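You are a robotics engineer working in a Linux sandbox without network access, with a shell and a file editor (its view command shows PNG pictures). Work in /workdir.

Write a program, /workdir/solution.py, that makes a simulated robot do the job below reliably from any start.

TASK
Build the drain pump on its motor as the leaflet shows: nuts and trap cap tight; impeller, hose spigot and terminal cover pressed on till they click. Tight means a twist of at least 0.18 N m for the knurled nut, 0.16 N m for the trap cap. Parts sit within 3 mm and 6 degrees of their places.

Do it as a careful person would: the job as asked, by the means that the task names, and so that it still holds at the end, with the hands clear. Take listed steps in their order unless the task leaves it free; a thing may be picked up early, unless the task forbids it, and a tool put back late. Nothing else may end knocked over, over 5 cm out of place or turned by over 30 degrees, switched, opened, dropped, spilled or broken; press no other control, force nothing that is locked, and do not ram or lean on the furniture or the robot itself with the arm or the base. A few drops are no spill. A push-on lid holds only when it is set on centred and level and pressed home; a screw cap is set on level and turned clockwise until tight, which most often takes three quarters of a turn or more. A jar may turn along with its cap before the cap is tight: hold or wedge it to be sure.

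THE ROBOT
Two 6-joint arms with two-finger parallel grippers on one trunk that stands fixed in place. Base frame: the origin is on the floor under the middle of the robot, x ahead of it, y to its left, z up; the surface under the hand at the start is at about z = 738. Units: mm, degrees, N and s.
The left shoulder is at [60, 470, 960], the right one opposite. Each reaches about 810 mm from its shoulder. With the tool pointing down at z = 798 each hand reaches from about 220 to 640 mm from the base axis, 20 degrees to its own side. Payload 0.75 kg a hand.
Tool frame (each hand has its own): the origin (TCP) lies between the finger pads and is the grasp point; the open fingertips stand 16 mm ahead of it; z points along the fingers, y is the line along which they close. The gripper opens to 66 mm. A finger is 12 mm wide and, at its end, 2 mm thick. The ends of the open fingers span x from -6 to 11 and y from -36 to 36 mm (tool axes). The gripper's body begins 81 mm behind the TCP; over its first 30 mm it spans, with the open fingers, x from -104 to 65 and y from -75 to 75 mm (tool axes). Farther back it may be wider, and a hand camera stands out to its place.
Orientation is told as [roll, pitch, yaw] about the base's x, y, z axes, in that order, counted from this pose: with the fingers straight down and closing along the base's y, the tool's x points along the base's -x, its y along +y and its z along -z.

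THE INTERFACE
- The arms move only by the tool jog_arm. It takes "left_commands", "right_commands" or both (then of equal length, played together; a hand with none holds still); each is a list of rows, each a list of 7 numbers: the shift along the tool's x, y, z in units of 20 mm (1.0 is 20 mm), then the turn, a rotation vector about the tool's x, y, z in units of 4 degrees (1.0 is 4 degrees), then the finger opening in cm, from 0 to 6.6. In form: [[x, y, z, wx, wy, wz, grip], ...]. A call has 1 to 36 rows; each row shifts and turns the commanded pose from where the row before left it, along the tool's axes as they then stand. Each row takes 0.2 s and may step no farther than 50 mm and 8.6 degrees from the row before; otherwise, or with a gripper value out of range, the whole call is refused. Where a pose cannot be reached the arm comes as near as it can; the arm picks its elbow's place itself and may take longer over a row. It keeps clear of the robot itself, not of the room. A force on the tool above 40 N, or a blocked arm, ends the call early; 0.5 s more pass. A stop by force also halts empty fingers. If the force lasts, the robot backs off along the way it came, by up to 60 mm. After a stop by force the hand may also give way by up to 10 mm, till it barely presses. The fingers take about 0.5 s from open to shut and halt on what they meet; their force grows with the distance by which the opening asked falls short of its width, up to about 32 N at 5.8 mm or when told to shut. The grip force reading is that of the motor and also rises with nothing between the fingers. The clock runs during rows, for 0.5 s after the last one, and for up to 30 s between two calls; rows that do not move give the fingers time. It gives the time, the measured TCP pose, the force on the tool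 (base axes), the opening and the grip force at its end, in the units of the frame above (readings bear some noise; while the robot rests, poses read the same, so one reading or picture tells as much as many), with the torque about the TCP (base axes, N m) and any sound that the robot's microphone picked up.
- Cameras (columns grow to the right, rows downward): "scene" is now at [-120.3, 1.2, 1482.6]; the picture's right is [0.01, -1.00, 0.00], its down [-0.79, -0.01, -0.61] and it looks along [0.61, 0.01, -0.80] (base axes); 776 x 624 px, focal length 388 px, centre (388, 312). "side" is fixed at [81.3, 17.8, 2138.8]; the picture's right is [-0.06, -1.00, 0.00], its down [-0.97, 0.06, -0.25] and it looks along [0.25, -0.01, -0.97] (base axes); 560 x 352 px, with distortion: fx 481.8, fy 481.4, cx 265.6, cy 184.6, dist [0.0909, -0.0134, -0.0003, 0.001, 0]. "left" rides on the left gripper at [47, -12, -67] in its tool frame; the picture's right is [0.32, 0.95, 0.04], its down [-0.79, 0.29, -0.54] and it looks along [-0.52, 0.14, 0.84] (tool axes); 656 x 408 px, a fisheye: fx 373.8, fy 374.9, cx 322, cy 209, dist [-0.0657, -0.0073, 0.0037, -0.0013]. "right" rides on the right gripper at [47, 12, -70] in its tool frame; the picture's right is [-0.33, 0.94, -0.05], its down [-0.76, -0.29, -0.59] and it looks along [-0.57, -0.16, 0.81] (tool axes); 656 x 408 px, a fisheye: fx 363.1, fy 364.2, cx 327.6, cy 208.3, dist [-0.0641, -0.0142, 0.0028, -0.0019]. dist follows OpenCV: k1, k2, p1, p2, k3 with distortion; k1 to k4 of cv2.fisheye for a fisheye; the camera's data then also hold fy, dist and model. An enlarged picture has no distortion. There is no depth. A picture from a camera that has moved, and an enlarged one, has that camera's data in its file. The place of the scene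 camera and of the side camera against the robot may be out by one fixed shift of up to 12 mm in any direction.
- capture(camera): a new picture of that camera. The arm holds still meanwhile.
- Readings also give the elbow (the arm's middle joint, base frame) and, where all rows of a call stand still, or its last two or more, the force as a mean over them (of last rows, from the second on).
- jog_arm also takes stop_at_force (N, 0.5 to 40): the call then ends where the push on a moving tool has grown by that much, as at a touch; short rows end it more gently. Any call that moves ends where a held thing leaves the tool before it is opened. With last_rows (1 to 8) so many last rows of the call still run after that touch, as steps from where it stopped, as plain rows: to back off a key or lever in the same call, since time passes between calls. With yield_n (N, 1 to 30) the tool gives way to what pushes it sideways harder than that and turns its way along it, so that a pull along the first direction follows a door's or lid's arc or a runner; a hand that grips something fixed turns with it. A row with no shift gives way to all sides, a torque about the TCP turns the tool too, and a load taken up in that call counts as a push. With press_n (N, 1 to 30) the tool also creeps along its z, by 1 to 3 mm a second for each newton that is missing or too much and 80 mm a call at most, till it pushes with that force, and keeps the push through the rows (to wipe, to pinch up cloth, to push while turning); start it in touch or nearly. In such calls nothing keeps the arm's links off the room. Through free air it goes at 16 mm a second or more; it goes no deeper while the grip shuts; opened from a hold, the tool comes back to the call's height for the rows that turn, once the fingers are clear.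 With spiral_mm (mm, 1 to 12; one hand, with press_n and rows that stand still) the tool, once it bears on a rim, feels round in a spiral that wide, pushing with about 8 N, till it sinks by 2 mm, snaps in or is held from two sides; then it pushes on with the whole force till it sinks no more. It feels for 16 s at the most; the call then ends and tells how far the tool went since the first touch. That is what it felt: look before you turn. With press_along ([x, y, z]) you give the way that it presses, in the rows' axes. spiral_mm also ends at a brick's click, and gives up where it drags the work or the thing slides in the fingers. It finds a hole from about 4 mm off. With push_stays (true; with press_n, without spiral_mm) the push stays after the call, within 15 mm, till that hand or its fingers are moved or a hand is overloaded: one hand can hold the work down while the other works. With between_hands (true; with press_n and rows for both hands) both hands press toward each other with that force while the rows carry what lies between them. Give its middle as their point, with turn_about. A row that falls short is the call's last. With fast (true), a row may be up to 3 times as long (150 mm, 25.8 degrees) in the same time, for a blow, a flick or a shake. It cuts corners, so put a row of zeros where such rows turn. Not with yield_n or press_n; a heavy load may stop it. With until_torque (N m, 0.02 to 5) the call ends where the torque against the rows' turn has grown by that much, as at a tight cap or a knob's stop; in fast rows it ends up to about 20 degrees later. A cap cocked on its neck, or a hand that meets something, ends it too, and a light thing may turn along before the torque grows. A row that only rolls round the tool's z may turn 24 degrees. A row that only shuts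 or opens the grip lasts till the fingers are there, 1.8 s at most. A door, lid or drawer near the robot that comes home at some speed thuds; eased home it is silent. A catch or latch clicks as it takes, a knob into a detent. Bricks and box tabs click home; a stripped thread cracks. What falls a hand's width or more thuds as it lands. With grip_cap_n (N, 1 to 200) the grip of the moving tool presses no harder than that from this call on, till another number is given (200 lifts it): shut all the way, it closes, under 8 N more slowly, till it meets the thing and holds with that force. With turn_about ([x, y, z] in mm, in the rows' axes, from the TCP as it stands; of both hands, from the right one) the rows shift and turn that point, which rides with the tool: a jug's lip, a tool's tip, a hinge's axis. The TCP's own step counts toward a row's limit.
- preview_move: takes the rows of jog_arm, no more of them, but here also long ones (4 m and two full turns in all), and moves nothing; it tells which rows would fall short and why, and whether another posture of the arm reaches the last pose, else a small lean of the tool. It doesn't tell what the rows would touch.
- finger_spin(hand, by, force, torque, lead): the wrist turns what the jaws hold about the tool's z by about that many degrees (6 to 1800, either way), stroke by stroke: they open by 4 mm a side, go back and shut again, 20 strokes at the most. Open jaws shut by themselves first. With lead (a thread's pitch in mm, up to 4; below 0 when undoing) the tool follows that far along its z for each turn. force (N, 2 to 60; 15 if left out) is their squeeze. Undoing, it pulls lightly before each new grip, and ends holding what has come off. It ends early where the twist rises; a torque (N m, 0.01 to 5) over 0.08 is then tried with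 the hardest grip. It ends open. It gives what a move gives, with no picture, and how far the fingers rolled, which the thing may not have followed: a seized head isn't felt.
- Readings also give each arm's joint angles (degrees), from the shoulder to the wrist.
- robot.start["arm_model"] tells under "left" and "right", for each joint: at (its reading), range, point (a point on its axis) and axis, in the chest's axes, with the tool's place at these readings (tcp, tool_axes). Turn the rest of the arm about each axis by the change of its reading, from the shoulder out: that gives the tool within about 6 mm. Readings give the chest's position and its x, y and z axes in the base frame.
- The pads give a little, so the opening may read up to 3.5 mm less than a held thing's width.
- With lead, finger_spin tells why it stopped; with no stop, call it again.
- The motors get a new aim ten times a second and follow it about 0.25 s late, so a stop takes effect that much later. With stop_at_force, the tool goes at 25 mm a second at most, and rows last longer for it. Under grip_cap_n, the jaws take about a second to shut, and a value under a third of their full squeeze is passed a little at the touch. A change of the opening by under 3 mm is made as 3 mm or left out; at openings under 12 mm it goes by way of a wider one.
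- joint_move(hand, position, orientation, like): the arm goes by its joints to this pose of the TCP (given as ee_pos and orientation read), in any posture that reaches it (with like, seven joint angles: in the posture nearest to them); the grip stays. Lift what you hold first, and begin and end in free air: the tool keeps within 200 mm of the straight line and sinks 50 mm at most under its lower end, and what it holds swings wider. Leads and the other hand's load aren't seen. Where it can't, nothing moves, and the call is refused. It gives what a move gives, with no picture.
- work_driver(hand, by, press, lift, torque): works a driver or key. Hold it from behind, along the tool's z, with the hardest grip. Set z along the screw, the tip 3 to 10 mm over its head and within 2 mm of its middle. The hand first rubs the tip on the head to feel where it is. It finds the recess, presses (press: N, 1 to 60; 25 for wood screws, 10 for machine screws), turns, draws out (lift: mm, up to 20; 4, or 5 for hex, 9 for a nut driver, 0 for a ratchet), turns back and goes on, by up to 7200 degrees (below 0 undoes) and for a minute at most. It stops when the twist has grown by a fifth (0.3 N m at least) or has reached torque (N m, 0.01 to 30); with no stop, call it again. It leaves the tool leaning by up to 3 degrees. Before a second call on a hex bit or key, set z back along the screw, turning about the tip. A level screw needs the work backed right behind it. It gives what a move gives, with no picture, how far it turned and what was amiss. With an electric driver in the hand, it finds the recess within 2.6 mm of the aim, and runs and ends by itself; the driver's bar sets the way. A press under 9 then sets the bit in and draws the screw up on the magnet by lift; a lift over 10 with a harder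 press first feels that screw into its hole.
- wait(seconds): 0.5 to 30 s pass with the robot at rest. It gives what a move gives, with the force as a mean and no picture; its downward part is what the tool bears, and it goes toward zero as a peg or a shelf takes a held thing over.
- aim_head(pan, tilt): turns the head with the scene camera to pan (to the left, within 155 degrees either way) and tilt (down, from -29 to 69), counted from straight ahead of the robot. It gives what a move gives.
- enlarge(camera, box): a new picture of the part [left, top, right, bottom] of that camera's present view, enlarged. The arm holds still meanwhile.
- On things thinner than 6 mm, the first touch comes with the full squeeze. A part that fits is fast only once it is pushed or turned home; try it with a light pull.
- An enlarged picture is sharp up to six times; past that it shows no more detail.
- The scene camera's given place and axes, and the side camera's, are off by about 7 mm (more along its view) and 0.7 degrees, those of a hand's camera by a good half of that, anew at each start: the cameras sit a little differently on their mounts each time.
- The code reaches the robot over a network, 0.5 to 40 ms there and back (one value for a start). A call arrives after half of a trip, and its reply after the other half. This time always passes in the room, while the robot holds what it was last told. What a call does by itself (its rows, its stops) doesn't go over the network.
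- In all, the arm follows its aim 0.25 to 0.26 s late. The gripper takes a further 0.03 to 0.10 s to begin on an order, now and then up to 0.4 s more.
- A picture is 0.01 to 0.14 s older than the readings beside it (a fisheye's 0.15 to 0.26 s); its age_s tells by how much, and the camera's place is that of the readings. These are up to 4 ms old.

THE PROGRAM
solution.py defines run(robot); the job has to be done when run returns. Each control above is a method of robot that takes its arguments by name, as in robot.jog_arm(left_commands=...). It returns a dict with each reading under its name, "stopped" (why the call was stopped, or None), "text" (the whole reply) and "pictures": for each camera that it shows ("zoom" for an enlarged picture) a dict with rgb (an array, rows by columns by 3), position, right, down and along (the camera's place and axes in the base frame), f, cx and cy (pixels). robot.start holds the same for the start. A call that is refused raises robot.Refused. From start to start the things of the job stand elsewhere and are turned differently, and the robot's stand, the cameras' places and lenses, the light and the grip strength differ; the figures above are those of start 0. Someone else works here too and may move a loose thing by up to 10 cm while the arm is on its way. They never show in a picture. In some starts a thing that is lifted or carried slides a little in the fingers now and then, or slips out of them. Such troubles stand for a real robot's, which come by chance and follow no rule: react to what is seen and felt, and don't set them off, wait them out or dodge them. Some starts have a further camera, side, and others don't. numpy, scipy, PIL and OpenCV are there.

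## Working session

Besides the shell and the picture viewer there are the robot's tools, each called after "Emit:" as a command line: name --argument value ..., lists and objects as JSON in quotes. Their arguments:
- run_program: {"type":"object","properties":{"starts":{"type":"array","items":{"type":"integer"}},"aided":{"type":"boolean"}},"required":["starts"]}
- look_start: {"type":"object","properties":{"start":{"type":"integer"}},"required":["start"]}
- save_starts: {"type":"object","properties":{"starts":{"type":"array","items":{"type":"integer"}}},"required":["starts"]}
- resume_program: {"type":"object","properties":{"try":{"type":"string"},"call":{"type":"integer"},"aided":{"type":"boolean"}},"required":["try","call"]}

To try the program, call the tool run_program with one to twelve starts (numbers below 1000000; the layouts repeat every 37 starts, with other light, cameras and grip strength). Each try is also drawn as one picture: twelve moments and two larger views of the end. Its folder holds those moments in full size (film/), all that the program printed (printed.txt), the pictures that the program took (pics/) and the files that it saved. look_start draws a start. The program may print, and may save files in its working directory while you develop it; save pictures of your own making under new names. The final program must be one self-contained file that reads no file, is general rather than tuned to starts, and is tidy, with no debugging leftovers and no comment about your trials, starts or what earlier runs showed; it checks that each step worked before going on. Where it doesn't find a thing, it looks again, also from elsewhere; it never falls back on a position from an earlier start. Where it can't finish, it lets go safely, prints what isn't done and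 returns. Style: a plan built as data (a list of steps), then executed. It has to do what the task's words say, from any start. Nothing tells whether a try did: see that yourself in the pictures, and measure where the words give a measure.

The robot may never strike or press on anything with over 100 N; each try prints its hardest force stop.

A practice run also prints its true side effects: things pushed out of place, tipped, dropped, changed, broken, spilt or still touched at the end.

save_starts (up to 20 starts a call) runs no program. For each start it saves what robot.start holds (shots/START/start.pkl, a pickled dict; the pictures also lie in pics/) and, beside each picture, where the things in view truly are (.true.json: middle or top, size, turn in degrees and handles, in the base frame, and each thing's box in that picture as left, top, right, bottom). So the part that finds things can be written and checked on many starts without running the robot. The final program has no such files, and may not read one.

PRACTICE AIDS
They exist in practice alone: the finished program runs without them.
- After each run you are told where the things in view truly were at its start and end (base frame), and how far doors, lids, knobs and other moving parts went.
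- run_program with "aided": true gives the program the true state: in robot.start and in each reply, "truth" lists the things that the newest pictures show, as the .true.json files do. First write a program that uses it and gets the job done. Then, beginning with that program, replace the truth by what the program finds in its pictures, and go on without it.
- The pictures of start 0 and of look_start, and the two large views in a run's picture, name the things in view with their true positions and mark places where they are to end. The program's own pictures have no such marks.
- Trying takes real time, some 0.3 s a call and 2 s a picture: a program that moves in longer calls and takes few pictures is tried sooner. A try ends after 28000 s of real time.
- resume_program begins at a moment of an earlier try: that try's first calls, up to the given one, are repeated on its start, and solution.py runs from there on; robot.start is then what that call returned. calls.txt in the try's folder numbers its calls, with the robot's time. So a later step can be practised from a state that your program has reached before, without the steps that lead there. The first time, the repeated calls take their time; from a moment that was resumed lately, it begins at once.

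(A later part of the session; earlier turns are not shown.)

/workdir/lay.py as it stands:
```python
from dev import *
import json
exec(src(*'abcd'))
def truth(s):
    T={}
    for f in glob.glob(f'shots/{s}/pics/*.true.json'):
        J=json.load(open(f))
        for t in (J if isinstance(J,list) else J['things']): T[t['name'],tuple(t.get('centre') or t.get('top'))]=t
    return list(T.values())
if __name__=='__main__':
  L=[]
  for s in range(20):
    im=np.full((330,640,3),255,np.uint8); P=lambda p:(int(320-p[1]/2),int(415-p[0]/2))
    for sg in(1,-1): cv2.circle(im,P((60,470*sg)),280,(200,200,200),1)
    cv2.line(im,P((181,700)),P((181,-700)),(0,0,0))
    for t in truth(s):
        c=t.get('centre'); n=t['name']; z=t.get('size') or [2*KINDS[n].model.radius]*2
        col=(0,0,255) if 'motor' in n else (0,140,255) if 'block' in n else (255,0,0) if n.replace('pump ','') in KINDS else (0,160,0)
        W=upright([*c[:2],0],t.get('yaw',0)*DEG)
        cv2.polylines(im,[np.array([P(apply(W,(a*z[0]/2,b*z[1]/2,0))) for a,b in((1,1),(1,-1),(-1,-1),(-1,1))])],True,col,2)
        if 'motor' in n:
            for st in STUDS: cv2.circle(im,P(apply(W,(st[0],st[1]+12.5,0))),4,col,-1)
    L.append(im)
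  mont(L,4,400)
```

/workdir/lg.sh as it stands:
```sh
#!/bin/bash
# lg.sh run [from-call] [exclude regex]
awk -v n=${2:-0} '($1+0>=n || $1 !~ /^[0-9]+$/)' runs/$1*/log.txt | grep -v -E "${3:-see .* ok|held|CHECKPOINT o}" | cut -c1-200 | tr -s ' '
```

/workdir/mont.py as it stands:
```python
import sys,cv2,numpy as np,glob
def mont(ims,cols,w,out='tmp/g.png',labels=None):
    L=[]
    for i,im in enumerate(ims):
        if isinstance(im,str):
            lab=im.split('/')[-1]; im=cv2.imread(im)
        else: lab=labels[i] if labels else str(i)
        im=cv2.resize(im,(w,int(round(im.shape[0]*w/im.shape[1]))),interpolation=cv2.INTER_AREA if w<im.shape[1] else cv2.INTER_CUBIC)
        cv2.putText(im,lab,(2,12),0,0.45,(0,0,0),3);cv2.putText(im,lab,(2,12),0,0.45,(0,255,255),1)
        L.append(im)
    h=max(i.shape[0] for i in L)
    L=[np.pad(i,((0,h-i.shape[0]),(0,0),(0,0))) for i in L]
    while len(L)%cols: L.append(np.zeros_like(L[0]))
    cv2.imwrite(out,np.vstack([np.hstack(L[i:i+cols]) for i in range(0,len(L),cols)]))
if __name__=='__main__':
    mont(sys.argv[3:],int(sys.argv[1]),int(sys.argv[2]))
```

View /workdir/tmp/g.png

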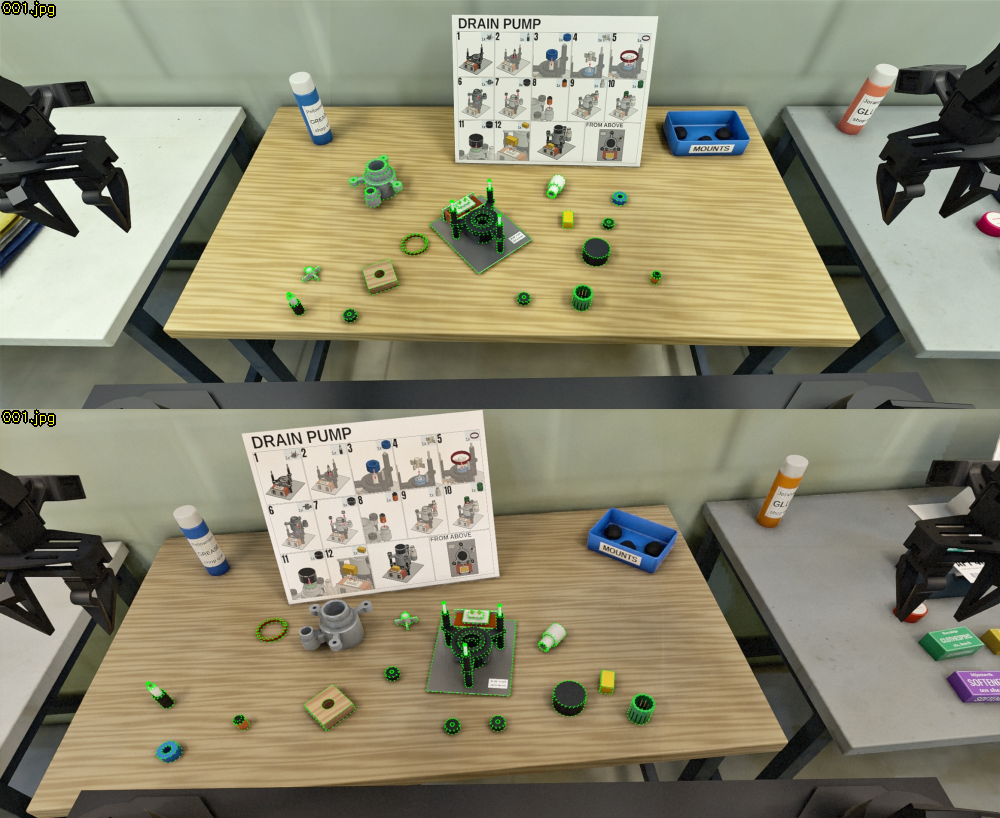

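```bash
cd /workdir && python -c "
from lay import *
for s in (10,16,1,17):
  print(s,[(t['name'].split()[-1][:4],[int(x) for x in t['size']]) for t in truth(s) if 'size' in t])
"; for s in 1 16; do ./lg.sh 039_start$s/ 50 'motor' 2>/dev/null | head -0; grep -E "see" runs/039_start$s/log.txt | awk '$1>52 && $1<100' | tr -s ' '| cut -c1-100; done; python mont.py 3 430 runs/039_start10/v/0{19,20,22}.jpg
```

```text
10 [('moto', [154, 190, 118]), ('roto', [21, 21, 66]), ('hous', [134, 118, 78]), ('valv', [18, 18, 27]), ('stra', [38, 38, 41]), ('impe', [45, 45, 23]), ('nut', [26, 26, 16]), ('nut', [26, 26, 16]), ('nut', [26, 26, 16]), ('spig', [34, 34, 53]), ('cap', [57, 57, 30]), ('cove', [37, 23, 21]), ('bloc', [62, 62, 21])]
16 [('moto', [139, 171, 106]), ('roto', [19, 19, 59]), ('hous', [121, 107, 70]), ('valv', [17, 17, 24]), ('stra', [34, 34, 37]), ('impe', [41, 41, 20]), ('nut', [23, 23, 15]), ('nut', [23, 23, 15]), ('nut', [23, 23, 15]), ('spig', [31, 31, 48]), ('cap', [52, 52, 27]), ('cove', [34, 21, 19]), ('bloc', [56, 56, 19])]
1 [('moto', [143, 177, 110]), ('roto', [19, 19, 61]), ('hous', [125, 110, 73]), ('valv', [17, 17, 25]), ('stra', [35, 35, 38]), ('impe', [42, 42, 21]), ('nut', [24, 24, 15]), ('nut', [24, 24, 15]), ('nut', [24, 24, 15]), ('spig', [32, 32, 50]), ('cap', [54, 54, 28]), ('cove', [35, 21, 19]), ('bloc', [57, 57, 19]), ('leaf', [425, 195, 268])]
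17 [('moto', [154, 190, 118]), ('roto', [21, 21, 66]), ('hous', [134, 118, 78]), ('valv', [18, 18, 27]), ('stra', [38, 38, 41]), ('impe', [45, 45, 23]), ('nut', [26, 26, 16]), ('nut', [26, 26, 16]), ('nut', [26, 26, 16]), ('spig', [34, 34, 53]), ('cap', [57, 57, 30]), ('cove', [37, 23, 21]), ('bloc', [62, 62, 21])]
56 94 see 14 knurled nut ok 0.6 341 [ 1.9 0.1 -3.7 0.2 0.2 0.1]
64 104 see 15 knurled nut ok 0.66 337 [ 1.3 -0.1 -3.1 -0.2 -0.1 -0. ]
73 118 see 16 motor ok 0.76 869 [-0.5 0.7 0.9 0.1 0. -0. ]
92 137 see 17 motor NO 0.71 858 [-14.7 16.8 2.7 -0. 0.3 -4.8]
92 137 see 17 motor ok 0.7 858 [-0.4 2.3 2.7 -0. 0.3 -0. ]
92 137 see 17 housing ok 0.7 495 [ 0.3 -1.6 -1.9 0.2 0.5 -0.2]
92 137 see 17 rotor block ok 0.68 123 [ 1.2 -0.8 -0. 0.3 -1.1 -0.3]
92 137 see 17 gasket ring ok 0.87 191 [ 0.1 0.2 -0.1 0.1 -0.1 -0. ]
92 137 see 17 trap cap ok 0.81 105 [ 0.7 -0.6 -0.6 -0.5 -0.8 -0. ]
92 137 see 17 impeller ok 0.7 72 [ 0.3 0.1 0.1 0.1 -1.3 0.3]
92 137 see 17 terminal cover ok 0.76 51 [-0. -0.6 -0.6 -0.1 0.4 0. ]
92 137 see 17 coin strainer ok 0.76 95 [ 3.4 -2.5 -4.6 0.2 0.7 -0. ]
92 137 see 17 hose spigot ok 0.86 101 [ 0.7 0.4 0.5 0.3 -1. 0. ]
92 137 see 17 shaft seal ok 0.83 88 [ 0.1 0.1 0.1 -0.1 -0.3 -0. ]
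92 137 see 17 knurled nut ok 0.8 55 [-1.2 1.9 -0.2 0.2 -0.4 0. ]
92 137 see 17 knurled nut ok 0.8 58 [ 0.2 0.2 -0. 0.3 0. -0. ]
92 137 see 17 knurled nut ok 0.8 57 [-0.1 0.1 0.4 0.2 -0.4 -0. ]
92 137 see 17 magnet rotor ok 0.67 104 [ 0.9 0.6 -0.9 0.5 -1. 0. ]
92 137 see 17 check valve ok 0.72 42 [ 1.1 -0.4 -0.9 0. -1. 0. ]
96 148 see 18 motor ok 0.76 1038 [-0.3 0.4 -0.1 0. -0.1 -0. ]
96 148 see 18 impeller ok 0.68 87 [-0.5 -2.4 -1.4 0.2 -1.4 -0.2]
56 92 see 14 coin strainer ok 0.59 618 [ 4.3 -0.2 -6.8 0.1 0. 0. ]
63 102 see 15 coin strainer ok 0.73 554 [ 0.6 0.4 -3.8 0.1 0.2 0. ]
72 114 see 16 trap cap ok 0.66 554 [ 0.2 -1.4 -4.2 -0.1 0.3 0. ]
79 124 see 17 trap cap ok 0.71 440 [ 0.2 -0. -1.3 0.1 0.1 -0. ]
88 136 see 18 knurled nut ok 0.65 362 [ 2.7 -0.8 -1.6 -0. 0.1 -0.1]
95 145 see 19 knurled nut ok 0.6 336 [ 1.1 1.7 -1.4 -0. -0.4 0. ]
```

View /workdir/tmp/g.png

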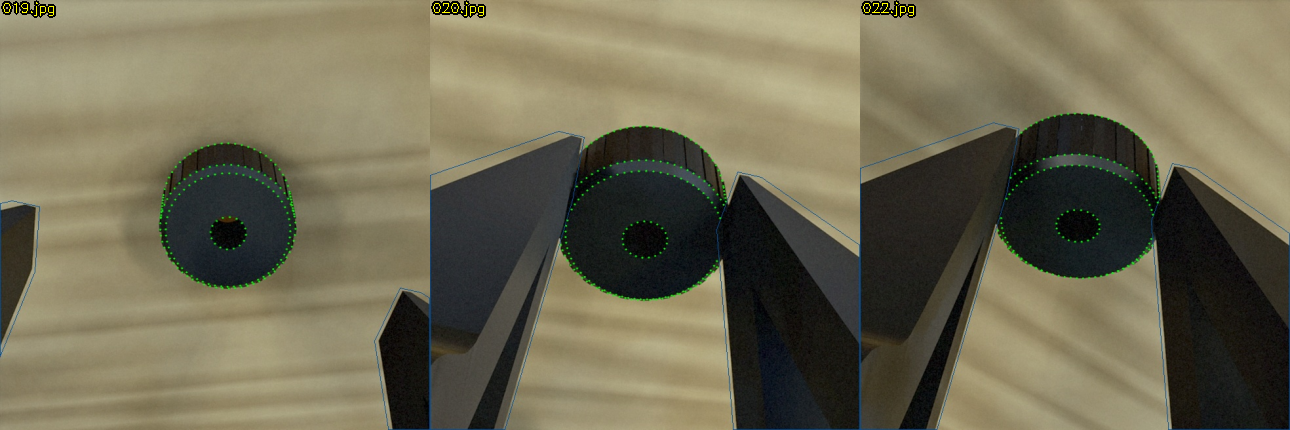

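```bash
cd /workdir && ls && wc -l src/*.py devtail.py && cat src/a_geom.py src/b_vision.py
```

```text
build.py
d2.py
dev.py
devtail.py
dims.py
dims2.py
dry.py
ed.py
exp.py
exp2.py
exp3.py
exp4.py
exp5.py
exp6.py
lay.py
lg.sh
mont.py
pics
runs
s1.py
s2.py
s3.py
s4.py
shots
solution.py
src
start0
t1.py
t2.py
t3.py
t4.py
t5.py
t6.py
t7.py
t8.py
t9.py
tmp
   92 src/a_geom.py
  224 src/b_vision.py
   93 src/c_parts.py
   39 src/d_kin.py
   71 src/e_est.py
  212 src/f_arm.py
   95 src/g_world.py
  209 src/g_xfind.py
  186 src/h_plan.py
  511 src/i_job.py
   71 devtail.py
 1803 total
import itertools
import math
from collections import namedtuple

import cv2
import numpy as np
from scipy.spatial import cKDTree
from scipy.spatial.transform import Rotation

cv2.setNumThreads(1)
DEG = math.pi / 180
X, Y, Z = np.eye(3)


# ---------------------------------------------------------------- poses (4 x 4, mm)

def rot(vector):
    return cv2.Rodrigues(np.asarray(vector, float))[0]


def rotvec(matrix):
    return Rotation.from_matrix(matrix[:3, :3]).as_rotvec()


def pose(position=(0, 0, 0), rotation=None):
    result = np.eye(4)
    result[:3, 3] = position
    if rotation is not None:
        result[:3, :3] = rotation
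    return result


def inv(t):
    return pose(-t[:3, :3].T @ t[:3, 3], t[:3, :3].T)


def apply(t, points):
    return np.asarray(points, float) @ t[:3, :3].T + t[:3, 3]


def unit(vector):
    return vector / (np.linalg.norm(vector, axis=-1, keepdims=True) + 1e-12)


def norm(vector):
    return float(np.linalg.norm(vector))


def wrap(angle, period=2 * math.pi):
    return (angle + period / 2) % period - period / 2


def heading(vector):
    return math.atan2(vector[1], vector[0])


def tilt(t):
    """The angle in degrees between a pose's z and that of its frame."""
    return math.atan2(norm(t[:2, 2]), t[2, 2]) / DEG


def toward(angle):
    return np.array([math.cos(angle), math.sin(angle), 0.0])


def shifted(t, shift):
    return pose(t[:3, 3] + shift, t[:3, :3])


def turned(t, vector, about):
    """The pose after a turn (rotation vector, base axes) about a point."""
    r = rot(vector)
    return pose(about + r @ (t[:3, 3] - about), r @ t[:3, :3])


def twist(step):
    """Pose from three shifts and a rotation vector."""
    return pose(step[:3], rot(step[3:]))


def untwist(t):
    return np.r_[t[:3, 3], rotvec(t)]


def upright(position, yaw=0.0):
    return pose(position, rot(Z * yaw))


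def turn_between(a, b):
    """Rotation vector of the least turn that takes direction a to direction b."""
    axis = np.cross(a, b)
    return unit(axis) * math.atan2(norm(axis), a @ b)


# ---------------------------------------------------------------- solid models

class Model:
    """Turned solids (x, y, outline as (radius, height) pairs, counter-clockwise) and boxes
    (x0, x1, y0, y1, z0, z1, yaw). Blockers are boxes that only hide, lines are bare edges."""

    def __init__(self, lathes=(), boxes=(), blockers=(), lines=()):
        cones = [(x, y, *a, *b) for x, y, outline in lathes for a, b in zip(outline, outline[1:])]
        cones = np.array(cones, float).reshape(-1, 6)
        flat = np.abs(cones[:, 3] - cones[:, 5]) < 1e-2
        self.discs, self.cones = cones[flat], cones[~flat]
        self.circles = list(dict.fromkeys((x, y, r, z) for x, y, outline in lathes for r, z in outline if r > 0))
        self.boxes = [np.array(box, float) for box in (*boxes, *blockers)]
        self.lines = [(np.array(a, float), np.array(b, float)) for a, b in lines]
        for box in boxes:
            corners = np.array(list(itertools.product(box[0:2], box[2:4], box[4:6]))) @ rot(Z * box[6]).T
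            self.lines += [(corners[i], corners[i | bit]) for i in range(8) for bit in (1, 2, 4) if not i & bit]
        cloud = [self.edges(np.array([0, 0, 1e4]), 5.0)[0]]
        for x, y, r0, z0, r1, z1 in self.cones:
            for share in np.linspace(0, 1, int(abs(z1 - z0) / 9) + 2)[1:-1]:
                ring = np.linspace(0, 2 * math.pi, int(r0) + 3, endpoint=False)
                cloud.append([(r0 + share * (r1 - r0)) * toward(a) + (x, y, z0 + share * (z1 - z0)) for a in ring])
        self.cloud = np.vstack(cloud)
        self.height, self.radius = self.cloud[:, 2].max(), np.hypot(*self.cloud[:, :2].T).max()

    def edges(self, eye, step):
        """Points and directions along all creases and along the outlines seen from the eye."""
        points, tangents = [], []
        for x, y, r, z in self.circles:
            a = np.linspace(0, 2 * math.pi, max(10, int(6.28 * r / step + 0.37)), endpoint=False) + z
            points.append(np.c_[x + r * np.cos(a), y + r * np.sin(a), 0 * a + z])
            tangents.append(np.c_[-np.sin(a), np.cos(a), 0 * a])
        lines = list(self.lines)
        for x, y, r0, z0, r1, z1 in self.cones:
            cosine = (r0 + (r1 - r0) * (eye[2] - z0) / (z1 - z0)) / (math.hypot(eye[0] - x, eye[1] - y) + 1e-9)
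            if abs(cosine) < 0.97 and abs(z1 - z0) > 2.5:
                for sign in (-1, 1):
                    out = toward(heading(eye - (x, y, 0)) + sign * math.acos(cosine))
                    lines.append(((r0 + 0.01) * out + (x, y, z0), (r1 + 0.01) * out + (x, y, z1)))
        for a, b in lines:
            count = int(norm(b - a) / step + 0.37)
            points.append(a + np.outer((np.arange(count) + 0.5) / max(count, 1), b - a))
            tangents.append(np.tile(unit(b - a), (count, 1)))
        return np.vstack(points), np.vstack(tangents)

    def first_hit(self, eye, points):
        """Share of the way from the eye to each point at which the model is first met."""
        d = points - eye
        d[np.abs(d) < 1e-9] = 1e-9
        dx, dy, dz = d[:, :1], d[:, 1:2], d[:, 2:]
        best = np.full(len(d), np.inf)
        if len(self.discs):
            x, y, r0, z0, r1, _ = self.discs.T
            t = (z0 - eye[2]) / dz
            rr = (eye[0] - x + t * dx) ** 2 + (eye[1] - y + t * dy) ** 2
            best = np.where((t > 0) & ((rr - r0 ** 2) * (rr - r1 ** 2) <= 0), t, np.inf).min(1)
        if len(self.cones):
            x, y, r0, z0, r1, z1 = self.cones.T
            k = (r1 - r0) / (z1 - z0)
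            ex, ey, er = eye[0] - x, eye[1] - y, r0 + k * (eye[2] - z0)
            a = dx ** 2 + dy ** 2 - (k * dz) ** 2 + 1e-12
            b = ex * dx + ey * dy - er * k * dz
            gap = b * b - a * (ex ** 2 + ey ** 2 - er ** 2)
            root = np.sqrt(np.abs(gap))
            for t in ((-b - root) / a, (-b + root) / a):
                z = eye[2] + t * dz
                best = np.minimum(best, np.where((gap > 0) & (t > 0) & ((z - z0) * (z - z1) <= 0), t, np.inf).min(1))
        for box in self.boxes:
            r = rot(Z * box[6])
            way = d @ r + 1e-12
            low, high = (box[0:6:2] - eye @ r) / way, (box[1:6:2] - eye @ r) / way
            near, far = np.minimum(low, high).max(1), np.maximum(low, high).min(1)
            best = np.minimum(best, np.where((near < far) & (near > 0), near, np.inf))
        return best

    def hides(self, eye, points):
        return self.first_hit(eye, points) < 1 - 0.25 / np.linalg.norm(points - eye, axis=1)


# ---------------------------------------------------------------- pictures and edge fitting

Fit = namedtuple("Fit", "pose information support count")


class View:
    """An undistorted picture. All poses in here are in the camera's frame."""
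    BINS = 8

    def __init__(self, picture):
        self.rgb = picture["rgb"]
        self.f, self.centre = float(picture["f"]), np.array([picture["cx"], picture["cy"]], float) - 0.5
        u, _, vt = np.linalg.svd(np.c_[picture["right"], picture["down"], picture["along"]])
        self.told = pose(picture["position"], u @ vt)
        self.size = np.array(self.rgb.shape[1::-1])
        self.free = np.ones(self.rgb.shape[:2], np.uint8)
        tone = cv2.GaussianBlur(self.rgb.astype(np.float32), (0, 0), 0.8)
        self.tone = np.sqrt((tone + 6) / (np.percentile(tone[::8, ::8], 90) + 30))
        self._distances = None

    def project(self, points):
        return self.f * points[..., :2] / np.maximum(points[..., 2:], 1.0) + self.centre

    def ray(self, pixels):
        flat = (np.asarray(pixels, float) - self.centre) / self.f
        return np.concatenate([flat, np.ones_like(flat[..., :1])], -1)

    def shows(self, points):
        uv = self.project(points)
        inside = (points[:, 2] > 5) & (uv > 3).all(1) & (uv < self.size - 4).all(1)
        uv = np.clip(uv, 0, self.size - 1).astype(int)
        return inside & (self.free[uv[:, 1], uv[:, 0]] > 0)

    def distances(self):
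        """For each edge direction, the distance in pixels to the nearest clear edge, at half size."""
        if self._distances is None:
            half = cv2.resize(self.tone, None, fx=0.5, fy=0.5, interpolation=cv2.INTER_AREA)
            gx, gy = cv2.Sobel(half, -1, 1, 0), cv2.Sobel(half, -1, 0, 1)
            best = (gx ** 2 + gy ** 2).argmax(2)[..., None]
            gx, gy = (np.take_along_axis(g, best, 2)[..., 0] for g in (gx, gy))
            edge = cv2.Canny((gx * 1000).astype(np.int16), (gy * 1000).astype(np.int16), 170, 330, L2gradient=True) > 0
            angle = np.arctan2(gy, gx) / math.pi * self.BINS
            self._distances = 2 * np.stack([
                cv2.distanceTransform(np.uint8(~(edge & (np.abs(wrap(angle - k, self.BINS)) < 0.95))), cv2.DIST_L2, 3)
                for k in range(self.BINS)]).clip(0, 500)
        return self._distances

    def samples(self, model, where, others, spacing):
        """Visible edge points of the model: pixels, normals and the pixels' change with a twist."""
        eye = inv(where)[:3, 3]
        points, tangents = model.edges(eye, spacing * norm(eye) / self.f)
        for test in [lambda p: ~self.shows(apply(where, p)), lambda p: model.hides(eye, p)] + [
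                lambda p, m=m, t=inv(t): m.hides(t[:3, 3], apply(t @ where, p)) for m, t in others]:
            keep = ~test(points)
            points, tangents = points[keep], tangents[keep]
        seen = apply(where, points)
        uv = self.project(seen)
        along = unit(self.project(seen + 0.01 * tangents @ where[:3, :3].T) - uv)
        moves = [np.tile(axis, (len(points), 1)) for axis in (X, Y, Z)] + [np.cross(axis, points) for axis in (X, Y, Z)]
        moves = np.stack(moves, 1) @ where[:3, :3].T
        change = (self.project(seen[:, None] + 1e-4 * moves) - uv[:, None]) * 1e4
        return uv, np.c_[-along[:, 1], along[:, 0]], change

    def edges_across(self, uv, normals, reach, count=4):
        """The strongest edges along each normal: their offsets and weights."""
        steps = np.arange(-reach - 2, reach + 3, dtype=np.float32)
        along = np.c_[normals[:, 1], -normals[:, 0]]
        strips = [cv2.remap(self.tone, ((uv + k * along)[:, None] + steps[None, :, None] * normals[:, None]).astype(np.float32),
                            None, cv2.INTER_LINEAR, borderMode=cv2.BORDER_REPLICATE) for k in (-2.5, -1, 1, 2.5)]
        mean = sum(strips) / 4
        slope = np.linalg.norm(mean[:, 2:] - mean[:, :-2], axis=2)
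        slant = np.linalg.norm(strips[2] - strips[1], axis=2)[:, 2:-2]
        left, mid, right = slope[:, :-2], slope[:, 1:-1], slope[:, 2:]
        strength = np.where((mid > left) & (mid >= right) & (slant < 0.5 * mid + 0.01) & (mid > 0.03), mid, 0)
        offsets = steps[2:-2] + np.clip(0.5 * (left - right) / (left - 2 * mid + right - 1e-9), -0.5, 0.5)
        top = np.argsort(-strength, 1)[:, :count]
        strength = np.take_along_axis(strength, top, 1)
        return np.take_along_axis(offsets, top, 1), strength ** 2 / (strength ** 2 + 0.12 ** 2)

    def search(self, model, where, spread, others=(), tries=2500):
        """Likely poses round `where`; the columns of spread are twists of one standard deviation."""
        uv, normals, change = self.samples(model, where, others, 7)
        if len(uv) < 12:
            return where
        random = np.random.default_rng(0)
        some = random.permutation(len(uv))[:220]
        uv, normals = uv[some], normals[some]
        change = np.einsum("nkc,kj->jnc", change[some], spread).reshape(spread.shape[1], -1)
        bins = np.round(np.arctan2(normals[:, 1], normals[:, 0]) / math.pi * self.BINS).astype(int) % self.BINS
        maps = self.distances()
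        axes, gains, _ = np.linalg.svd(change / math.sqrt(len(uv)), full_matrices=False)
        crowd = random.normal(size=(tries, len(gains))) * 1.2
        crowd[0] = 0
        width = max(gains[0] * 0.3, 3.0)
        while True:
            at = ((uv.ravel() + crowd @ change) * 0.5 + 0.25).astype(np.int32)
            gap = maps[bins, at[:, 1::2].clip(0, maps.shape[1] - 1), at[:, 0::2].clip(0, maps.shape[2] - 1)]
            score = (1 / (1 + (gap / np.float32(width)) ** 2)).mean(1) - 0.002 * (crowd ** 2).sum(1)
            best = crowd[np.argsort(-score)[:30]]
            if width < 2.5:
                return where @ twist(spread @ best[0])
            jitter = random.normal(size=(30, 25, len(gains))) * np.minimum(0.45 * width / (gains + 1e-9), 0.6)
            jitter[:, 0] = 0
            crowd = (best[:, None] + jitter @ axes.T).reshape(-1, len(gains))
            width *= 0.72

    def refine(self, model, where, spread, others=(), start=None, widths=(4.0, 2.0, 1.1)):
        """Least-squares fit of the model's edges to the picture's, with `where` and spread as the prior."""
        state = np.zeros(spread.shape[1])
        if start is not None:
            state = np.linalg.lstsq(spread, untwist(inv(where) @ start), rcond=None)[0]
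        for width in widths:
            uv, normals, change = self.samples(model, where @ twist(spread @ state), others, 3 + 1.5 * width)
            if len(uv) < 12:
                return Fit(where, np.zeros((6, 6)), 0.0, 0)
            offsets, strength = self.edges_across(uv, normals, int(3 * width + 1))
            full = np.einsum("nkc,nc->nk", change, normals)
            slope, step = full @ spread, np.zeros(len(state))
            trust = min(1.0, 60 / len(uv)) / (0.6 * width) ** 2
            for _ in range(6):
                miss = offsets - (slope @ step)[:, None]
                near = strength * np.exp(-0.5 * (miss / width) ** 2)
                weights = near / (near.sum(1, keepdims=True) + 0.25)
                weight = trust * weights.sum(1)
                step += np.linalg.solve(slope.T @ (slope * weight[:, None]) + np.eye(len(state)),
                                        trust * slope.T @ (weights * miss).sum(1) - state - step)
            state += step
        support = float(((np.abs(miss) < 1.6) * np.sqrt(strength)).max(1).mean())
        return Fit(where @ twist(spread @ state), full.T @ (full * weight[:, None]), support, len(uv))

    def find(self, model, where, spread, others=()):
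        """The better of the fits that begin at the expected pose and at the searched one."""
        starts = [None, self.search(model, where, spread, others)]
        return max((self.refine(model, where, spread, others, start) for start in starts), key=lambda fit: fit.support)


def spread_about(frame, shifts, turns):
    """Twists of a model that is uncertain by shifts (mm) along and turns (degrees) about the axes
    of `frame`, a pose in the model's own frame."""
    axes, origin = frame[:3, :3].T, frame[:3, 3]
    columns = [np.r_[axis * size, 0, 0, 0] for axis, size in zip(axes, np.broadcast_to(shifts, 3)) if size]
    columns += [np.r_[np.cross(origin, axis), axis] * size * DEG for axis, size in zip(axes, np.broadcast_to(turns, 3)) if size]
    return np.array(columns).T
```

```bash
cd /workdir && cat src/c_parts.py src/d_kin.py
```

```text
# ---------------------------------------------------------------- the pump, at its nominal size

STUDS = [tuple(60 * toward(angle * DEG)[:2]) for angle in (90, -35, 215)]
AXIS, OUTLET, TERMINALS = (0, 0), tuple(62 * toward(28 * DEG)[:2]), (0, -72.2)


def turned_part(*outline):
    return Model([(0, 0, outline)])


MOTOR = Model(
    [(0, 0, [(24, 6), (24, 46.6), (37, 46.6), (37, 54), (23.9, 54), (23.9, 56.8), (17.4, 56.8), (17, 45), (11, 45), (11, 12)])]
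    + [(x, y, [(6.9, 6), (6.9, 90.3), (3, 90.3), (3, 114), (2.2, 115), (0, 115)]) for x, y in STUDS],
    [(-75, 75, -105, 80, 5.5, 6, 0), (-24.2, 24.2, -90, -56, 42, 45.7, 0), (-14.2, 14.2, -79.3, -65, 45.7, 51.4, 0),
     (-44, 44, -90.4, -88.6, 6, 44.2, 0), (-44, 44, -45.3, -43.5, 6, 44.2, 0),
     (4, 10, -72.5, -71.9, 51.4, 60.8, 0), (-10, -4, -72.5, -71.9, 51.4, 60.8, 0)]
    + [(30, 68.5, -8.5, 8.5, 47, 53.7, heading(stud)) for stud in STUDS],
    [(-40, 40, -88, -46, 7, 42, 0), (-31, 31, -44, 12, 14, 35, 0), (-28, 28, -95, -90, 14, 35, 0)])
HOUSING = Model(
    [(0, 0, [(29.5, 0), (37, 0), (37, 46), (35, 48), (28, 48), (28, 64), (24, 64), (24, 75), (23, 76), (20.4, 76),
             (18.9, 74.5), (18.9, 42.4), (11.6, 42.4), (11.6, 40), (29.5, 40), (29.5, 0)]),
     (*OUTLET, [(0, 16), (16.6, 16), (16.6, 38), (13, 38), (13, 52.5), (12, 53.6), (10.6, 53.6), (9.4, 52.4), (9.4, 34), (0, 34)])]
    + [(x, y, [(3.7, 36), (10.6, 36), (10.6, 48), (3.7, 48), (3.7, 36)]) for x, y in STUDS],
    [(33, 54, -4.9, 4.9, 36.4, 47.6, heading(stud)) for stud in STUDS],
    [(33, 50, -8, 8, 18, 36, heading(OUTLET))])
ROTOR = turned_part((0, 0), (8, 0), (9.9, 2), (9.9, 32.3), (9.2, 33), (6.5, 33), (6.5, 53.9), (5.3, 55.1), (3, 55.1),
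                    (3, 63.3), (2.2, 64.2), (0, 64.2))
SEAL = turned_part((6.9, 0), (15.4, 0), (16.4, 1), (16.4, 14), (15.4, 15), (8.15, 15), (6.9, 13.75), (6.9, 0))
IMPELLER = Model([(0, 0, [(0, 0), (8, 0), (8, 20.5), (6.5, 22), (0, 22)])],
                 [(7, 22, -1.45, 1.45, 0.1, 11.8, k * 90 * DEG) for k in range(4)])
GASKET = turned_part((24.85, 0), (28, 0), (28.75, 0.8), (28.75, 7.4), (28.15, 8), (25.6, 8), (24.85, 7.2), (24.85, 0))
NUT = turned_part((3.25, 0), (7, 0), (7, 5.2), (12.45, 5.2), (12.45, 14.95), (11.4, 16), (3.25, 16), (3.25, 0))
VALVE = turned_part((0, 0), (8, 0), (8.95, 1), (8.95, 20), (8.95, 22.5), (6, 26), (0, 26))
SPIGOT = turned_part((14.5, 0), (16.5, 0), (16.5, 29), (14.4, 31), (11.1, 31), (11.1, 51), (10, 52), (7.8, 52), (7.8, 27),
                     (13.4, 27), (13.4, 1.2), (14.5, 0))
STRAINER = turned_part((0, 0), (16.5, 0), (18.55, 1.6), (18.55, 39.4), (17.95, 40), (15.45, 40), (15.45, 3), (0, 3))
CAP = turned_part((0, 26), (24.5, 26), (24.5, 0), (27.95, 0), (27.95, 27.9), (26.95, 29), (0, 29))
COVER = Model([], [(-18, 18, -11, 11, 0, 20, 0), (-14.7, 14.7, -7.7, 7.7, 0, 3, 0)])
BLOCK = Model([(0, 0, [(11, 20.02), (11, -0.02)])], [(-30, 30, -30, 30, 0, 20, 0)])

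WOOD, BLACK, PALE, BLUE, GREEN, RED, YELLOW, UNSEEN = range(8)
# A grip is across the part's axis, or on its wall at that radius; a cant of 90 degrees takes it by its ends.
Grip = namedtuple("Grip", "height width wall cant", defaults=(0, 0))
# paint: a colour, then (colour, normal, offset) for what lies beyond a plane;
# postures: (tilt, spin) in degrees in which it can lie, the usual one first;
# period: the turn in degrees after which it fits again, 0 for any turn;
# pinch: the grip to fit the part with; waist: the grip to carry it with; squeeze in N
Kind = namedtuple("Kind", "name model paint postures period pinch waist squeeze", defaults=(None, None, 200))
UP, SIDE, OVER = (0, 0), (90, 0), (180, 0)
KINDS = {kind.name: kind for kind in [
    Kind("motor", MOTOR, [BLACK, (RED, -Y, 46), (PALE, -Z, -6.1)], [UP], 360),
    Kind("housing", HOUSING, [PALE], [UP], 360, Grip(72, 48), Grip(73, 48), 30),
    Kind("magnet rotor", ROTOR, [BLACK, (PALE, Z, 33.1)], [UP, SIDE], 0, Grip(50, 13), Grip(28, 20), 20),
    Kind("shaft seal", SEAL, [BLUE], [UP, SIDE], 0, Grip(13, 33), Grip(11, 33), 8),
    Kind("impeller", IMPELLER, [PALE], [UP, (90, 45), (135, 45)], 0, Grip(19.5, 16), Grip(20, 16), 30),
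    Kind("gasket ring", GASKET, [RED], [UP], 0, Grip(5, 4, 26.8, 15), Grip(4.5, 4, 26.8, 15), 8),
    Kind("knurled nut", NUT, [BLACK], [UP, SIDE, OVER], 0, Grip(12.5, 25), Grip(12.5, 25), 30),
    Kind("check valve", VALVE, [RED, (BLACK, Z, 20)], [UP, SIDE, OVER], 0, Grip(22, 18), Grip(16, 18), 12),
    Kind("hose spigot", SPIGOT, [PALE], [SIDE, UP, OVER], 0, Grip(40, 22), Grip(21, 33), 30),
    Kind("coin strainer", STRAINER, [GREEN], [UP, SIDE, OVER], 0, Grip(36, 37), Grip(28, 37), 12),
    Kind("trap cap", CAP, [BLACK], [UP, SIDE, OVER], 0, Grip(16, 56), Grip(16, 56), 25),
    Kind("terminal cover", COVER, [YELLOW], [UP, SIDE, (90, 90), OVER], 180, Grip(14, 22), Grip(12, 22), 25),
    Kind("rotor block", BLOCK, [WOOD], [UP, SIDE], 90),
]}


# ---------------------------------------------------------------- the hand, in the tool's frame

# rail, hand camera, body with the spare camera mount, wrist: (x0, x1, half width, z0, z1)
HAND_BOXES = [(-30, 24, 77, -110, -79), (20, 64, 26, -92, -67), (-118, 24, 29, -150, -98), (-42, 42, 42, -240, -150)]
HAND_CORNERS = np.array([(x, y, z1) for x0, x1, half, _, z1 in HAND_BOXES for x in (x0, x1) for y in (-half, half)])
PINCH, WALL_PINCH = np.array([0.0, 0.0, 10.0]), np.array([2.0, 0.0, 14.0])


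def finger_edges(width):
    """The edges of both fingers that stand out in a hand camera's picture, in the tool's frame."""
    edges = [((-1.27, -0.07, 16), (-15.71, 3.96, -24)), ((8.61, 3.52, 14), (14.25, 15.76, -14)), ((8.21, -0.07, 16), (-1.27, -0.07, 16))]
    return Model(lines=[[(x, side * (width / 2 + y), z) for x, y, z in edge] for edge in edges for side in (-1, 1)])


def hand_room(points, opening):
    """How near a hand comes to any of these points of its tool frame; negative where it meets them."""
    x, y, z = points[:, 0], np.abs(points[:, 1]), points[:, 2]
    back = np.clip(16 - z, 0, 75)
    solids = [(x - 8.5 - 0.25 * back, -1.5 - 0.4 * back - x, y - opening / 2 - np.minimum(2.5 + 0.44 * back, 30), z - 16, -81 - z)]
    solids += [(x0 - x, x - x1, y - half, z0 - z, z - z1) for x0, x1, half, z0, z1 in HAND_BOXES]
    room = 200.0
    for gaps in solids:
        gaps = np.array(gaps)
        room = (np.linalg.norm(np.maximum(gaps, 0), axis=0) + np.minimum(gaps.max(0), 0)).min(initial=room)
    return room


# ---------------------------------------------------------------- arm kinematics

UPPER_ARM, FOREARM, HAND_LENGTH = (59.55, 300.0), 300.0, 199.8
TOOL_AXES = np.array([[0.0, 0, 1], [0, 1, 0], [-1, 0, 0]])
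FINGERS_DOWN = np.diag([-1.0, 1, -1])
JOINT_LOW = np.array([-170, -98, 14, -170, -100, -172]) * DEG
JOINT_HIGH = np.array([170, 69.5, 173, 170, 122, 172]) * DEG
JOINT_MARGIN = np.array([8, 2, 8, 8, 8, 6]) * DEG


def forward(q, shoulder, longer=(0, 0, 0)):
    r = rot(Z * q[0]) @ rot(Y * q[1])
    elbow = shoulder + r @ (UPPER_ARM[0], 0, UPPER_ARM[1] + longer[0])
    r = r @ rot(Y * (q[2] - 90 * DEG))
    wrist = elbow + r[:, 0] * (FOREARM + longer[1])
    r = r @ rot(X * q[3]) @ rot(Y * q[4]) @ rot(X * q[5])
    return pose(wrist + r[:, 0] * (HAND_LENGTH + longer[2]), r @ TOOL_AXES)


def inverse(tool, shoulder):
    """Joint angles with the elbow up and the wrist unflipped, or None out of reach."""
    x, y, z = tool[:3, 3] - HAND_LENGTH * tool[:3, 2] - shoulder
    upper, span = math.hypot(*UPPER_ARM), math.sqrt(x * x + y * y + z * z)
    if not 60 < span < upper + FOREARM:
        return None
    bend, kink = math.acos((span ** 2 - upper ** 2 - FOREARM ** 2) / (2 * upper * FOREARM)), math.atan2(*UPPER_ARM)
    lean = math.atan2(math.hypot(x, y), z) - math.atan2(FOREARM * math.sin(bend), upper + FOREARM * math.cos(bend))
    q = [math.atan2(y, x), lean - kink, bend + kink]
    r = (rot(Z * q[0]) @ rot(Y * (q[1] + q[2] - 90 * DEG))).T @ tool[:3, :3] @ TOOL_AXES.T
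    return np.array(q + [math.atan2(r[1, 0], -r[2, 0]), math.acos(np.clip(r[0, 0], -1, 1)), math.atan2(r[0, 1], r[0, 2])])


def jacobian(q, shoulder):
    """Shift (mm) and turn of the tool, in base axes, for a turn of each joint."""
    here = forward(q, shoulder)
    moved = [forward(q + step, shoulder) for step in 1e-5 * np.eye(6)]
    return 1e5 * np.array([np.r_[t[:3, 3] - here[:3, 3], rotvec(t[:3, :3] @ here[:3, :3].T)] for t in moved]).T
```

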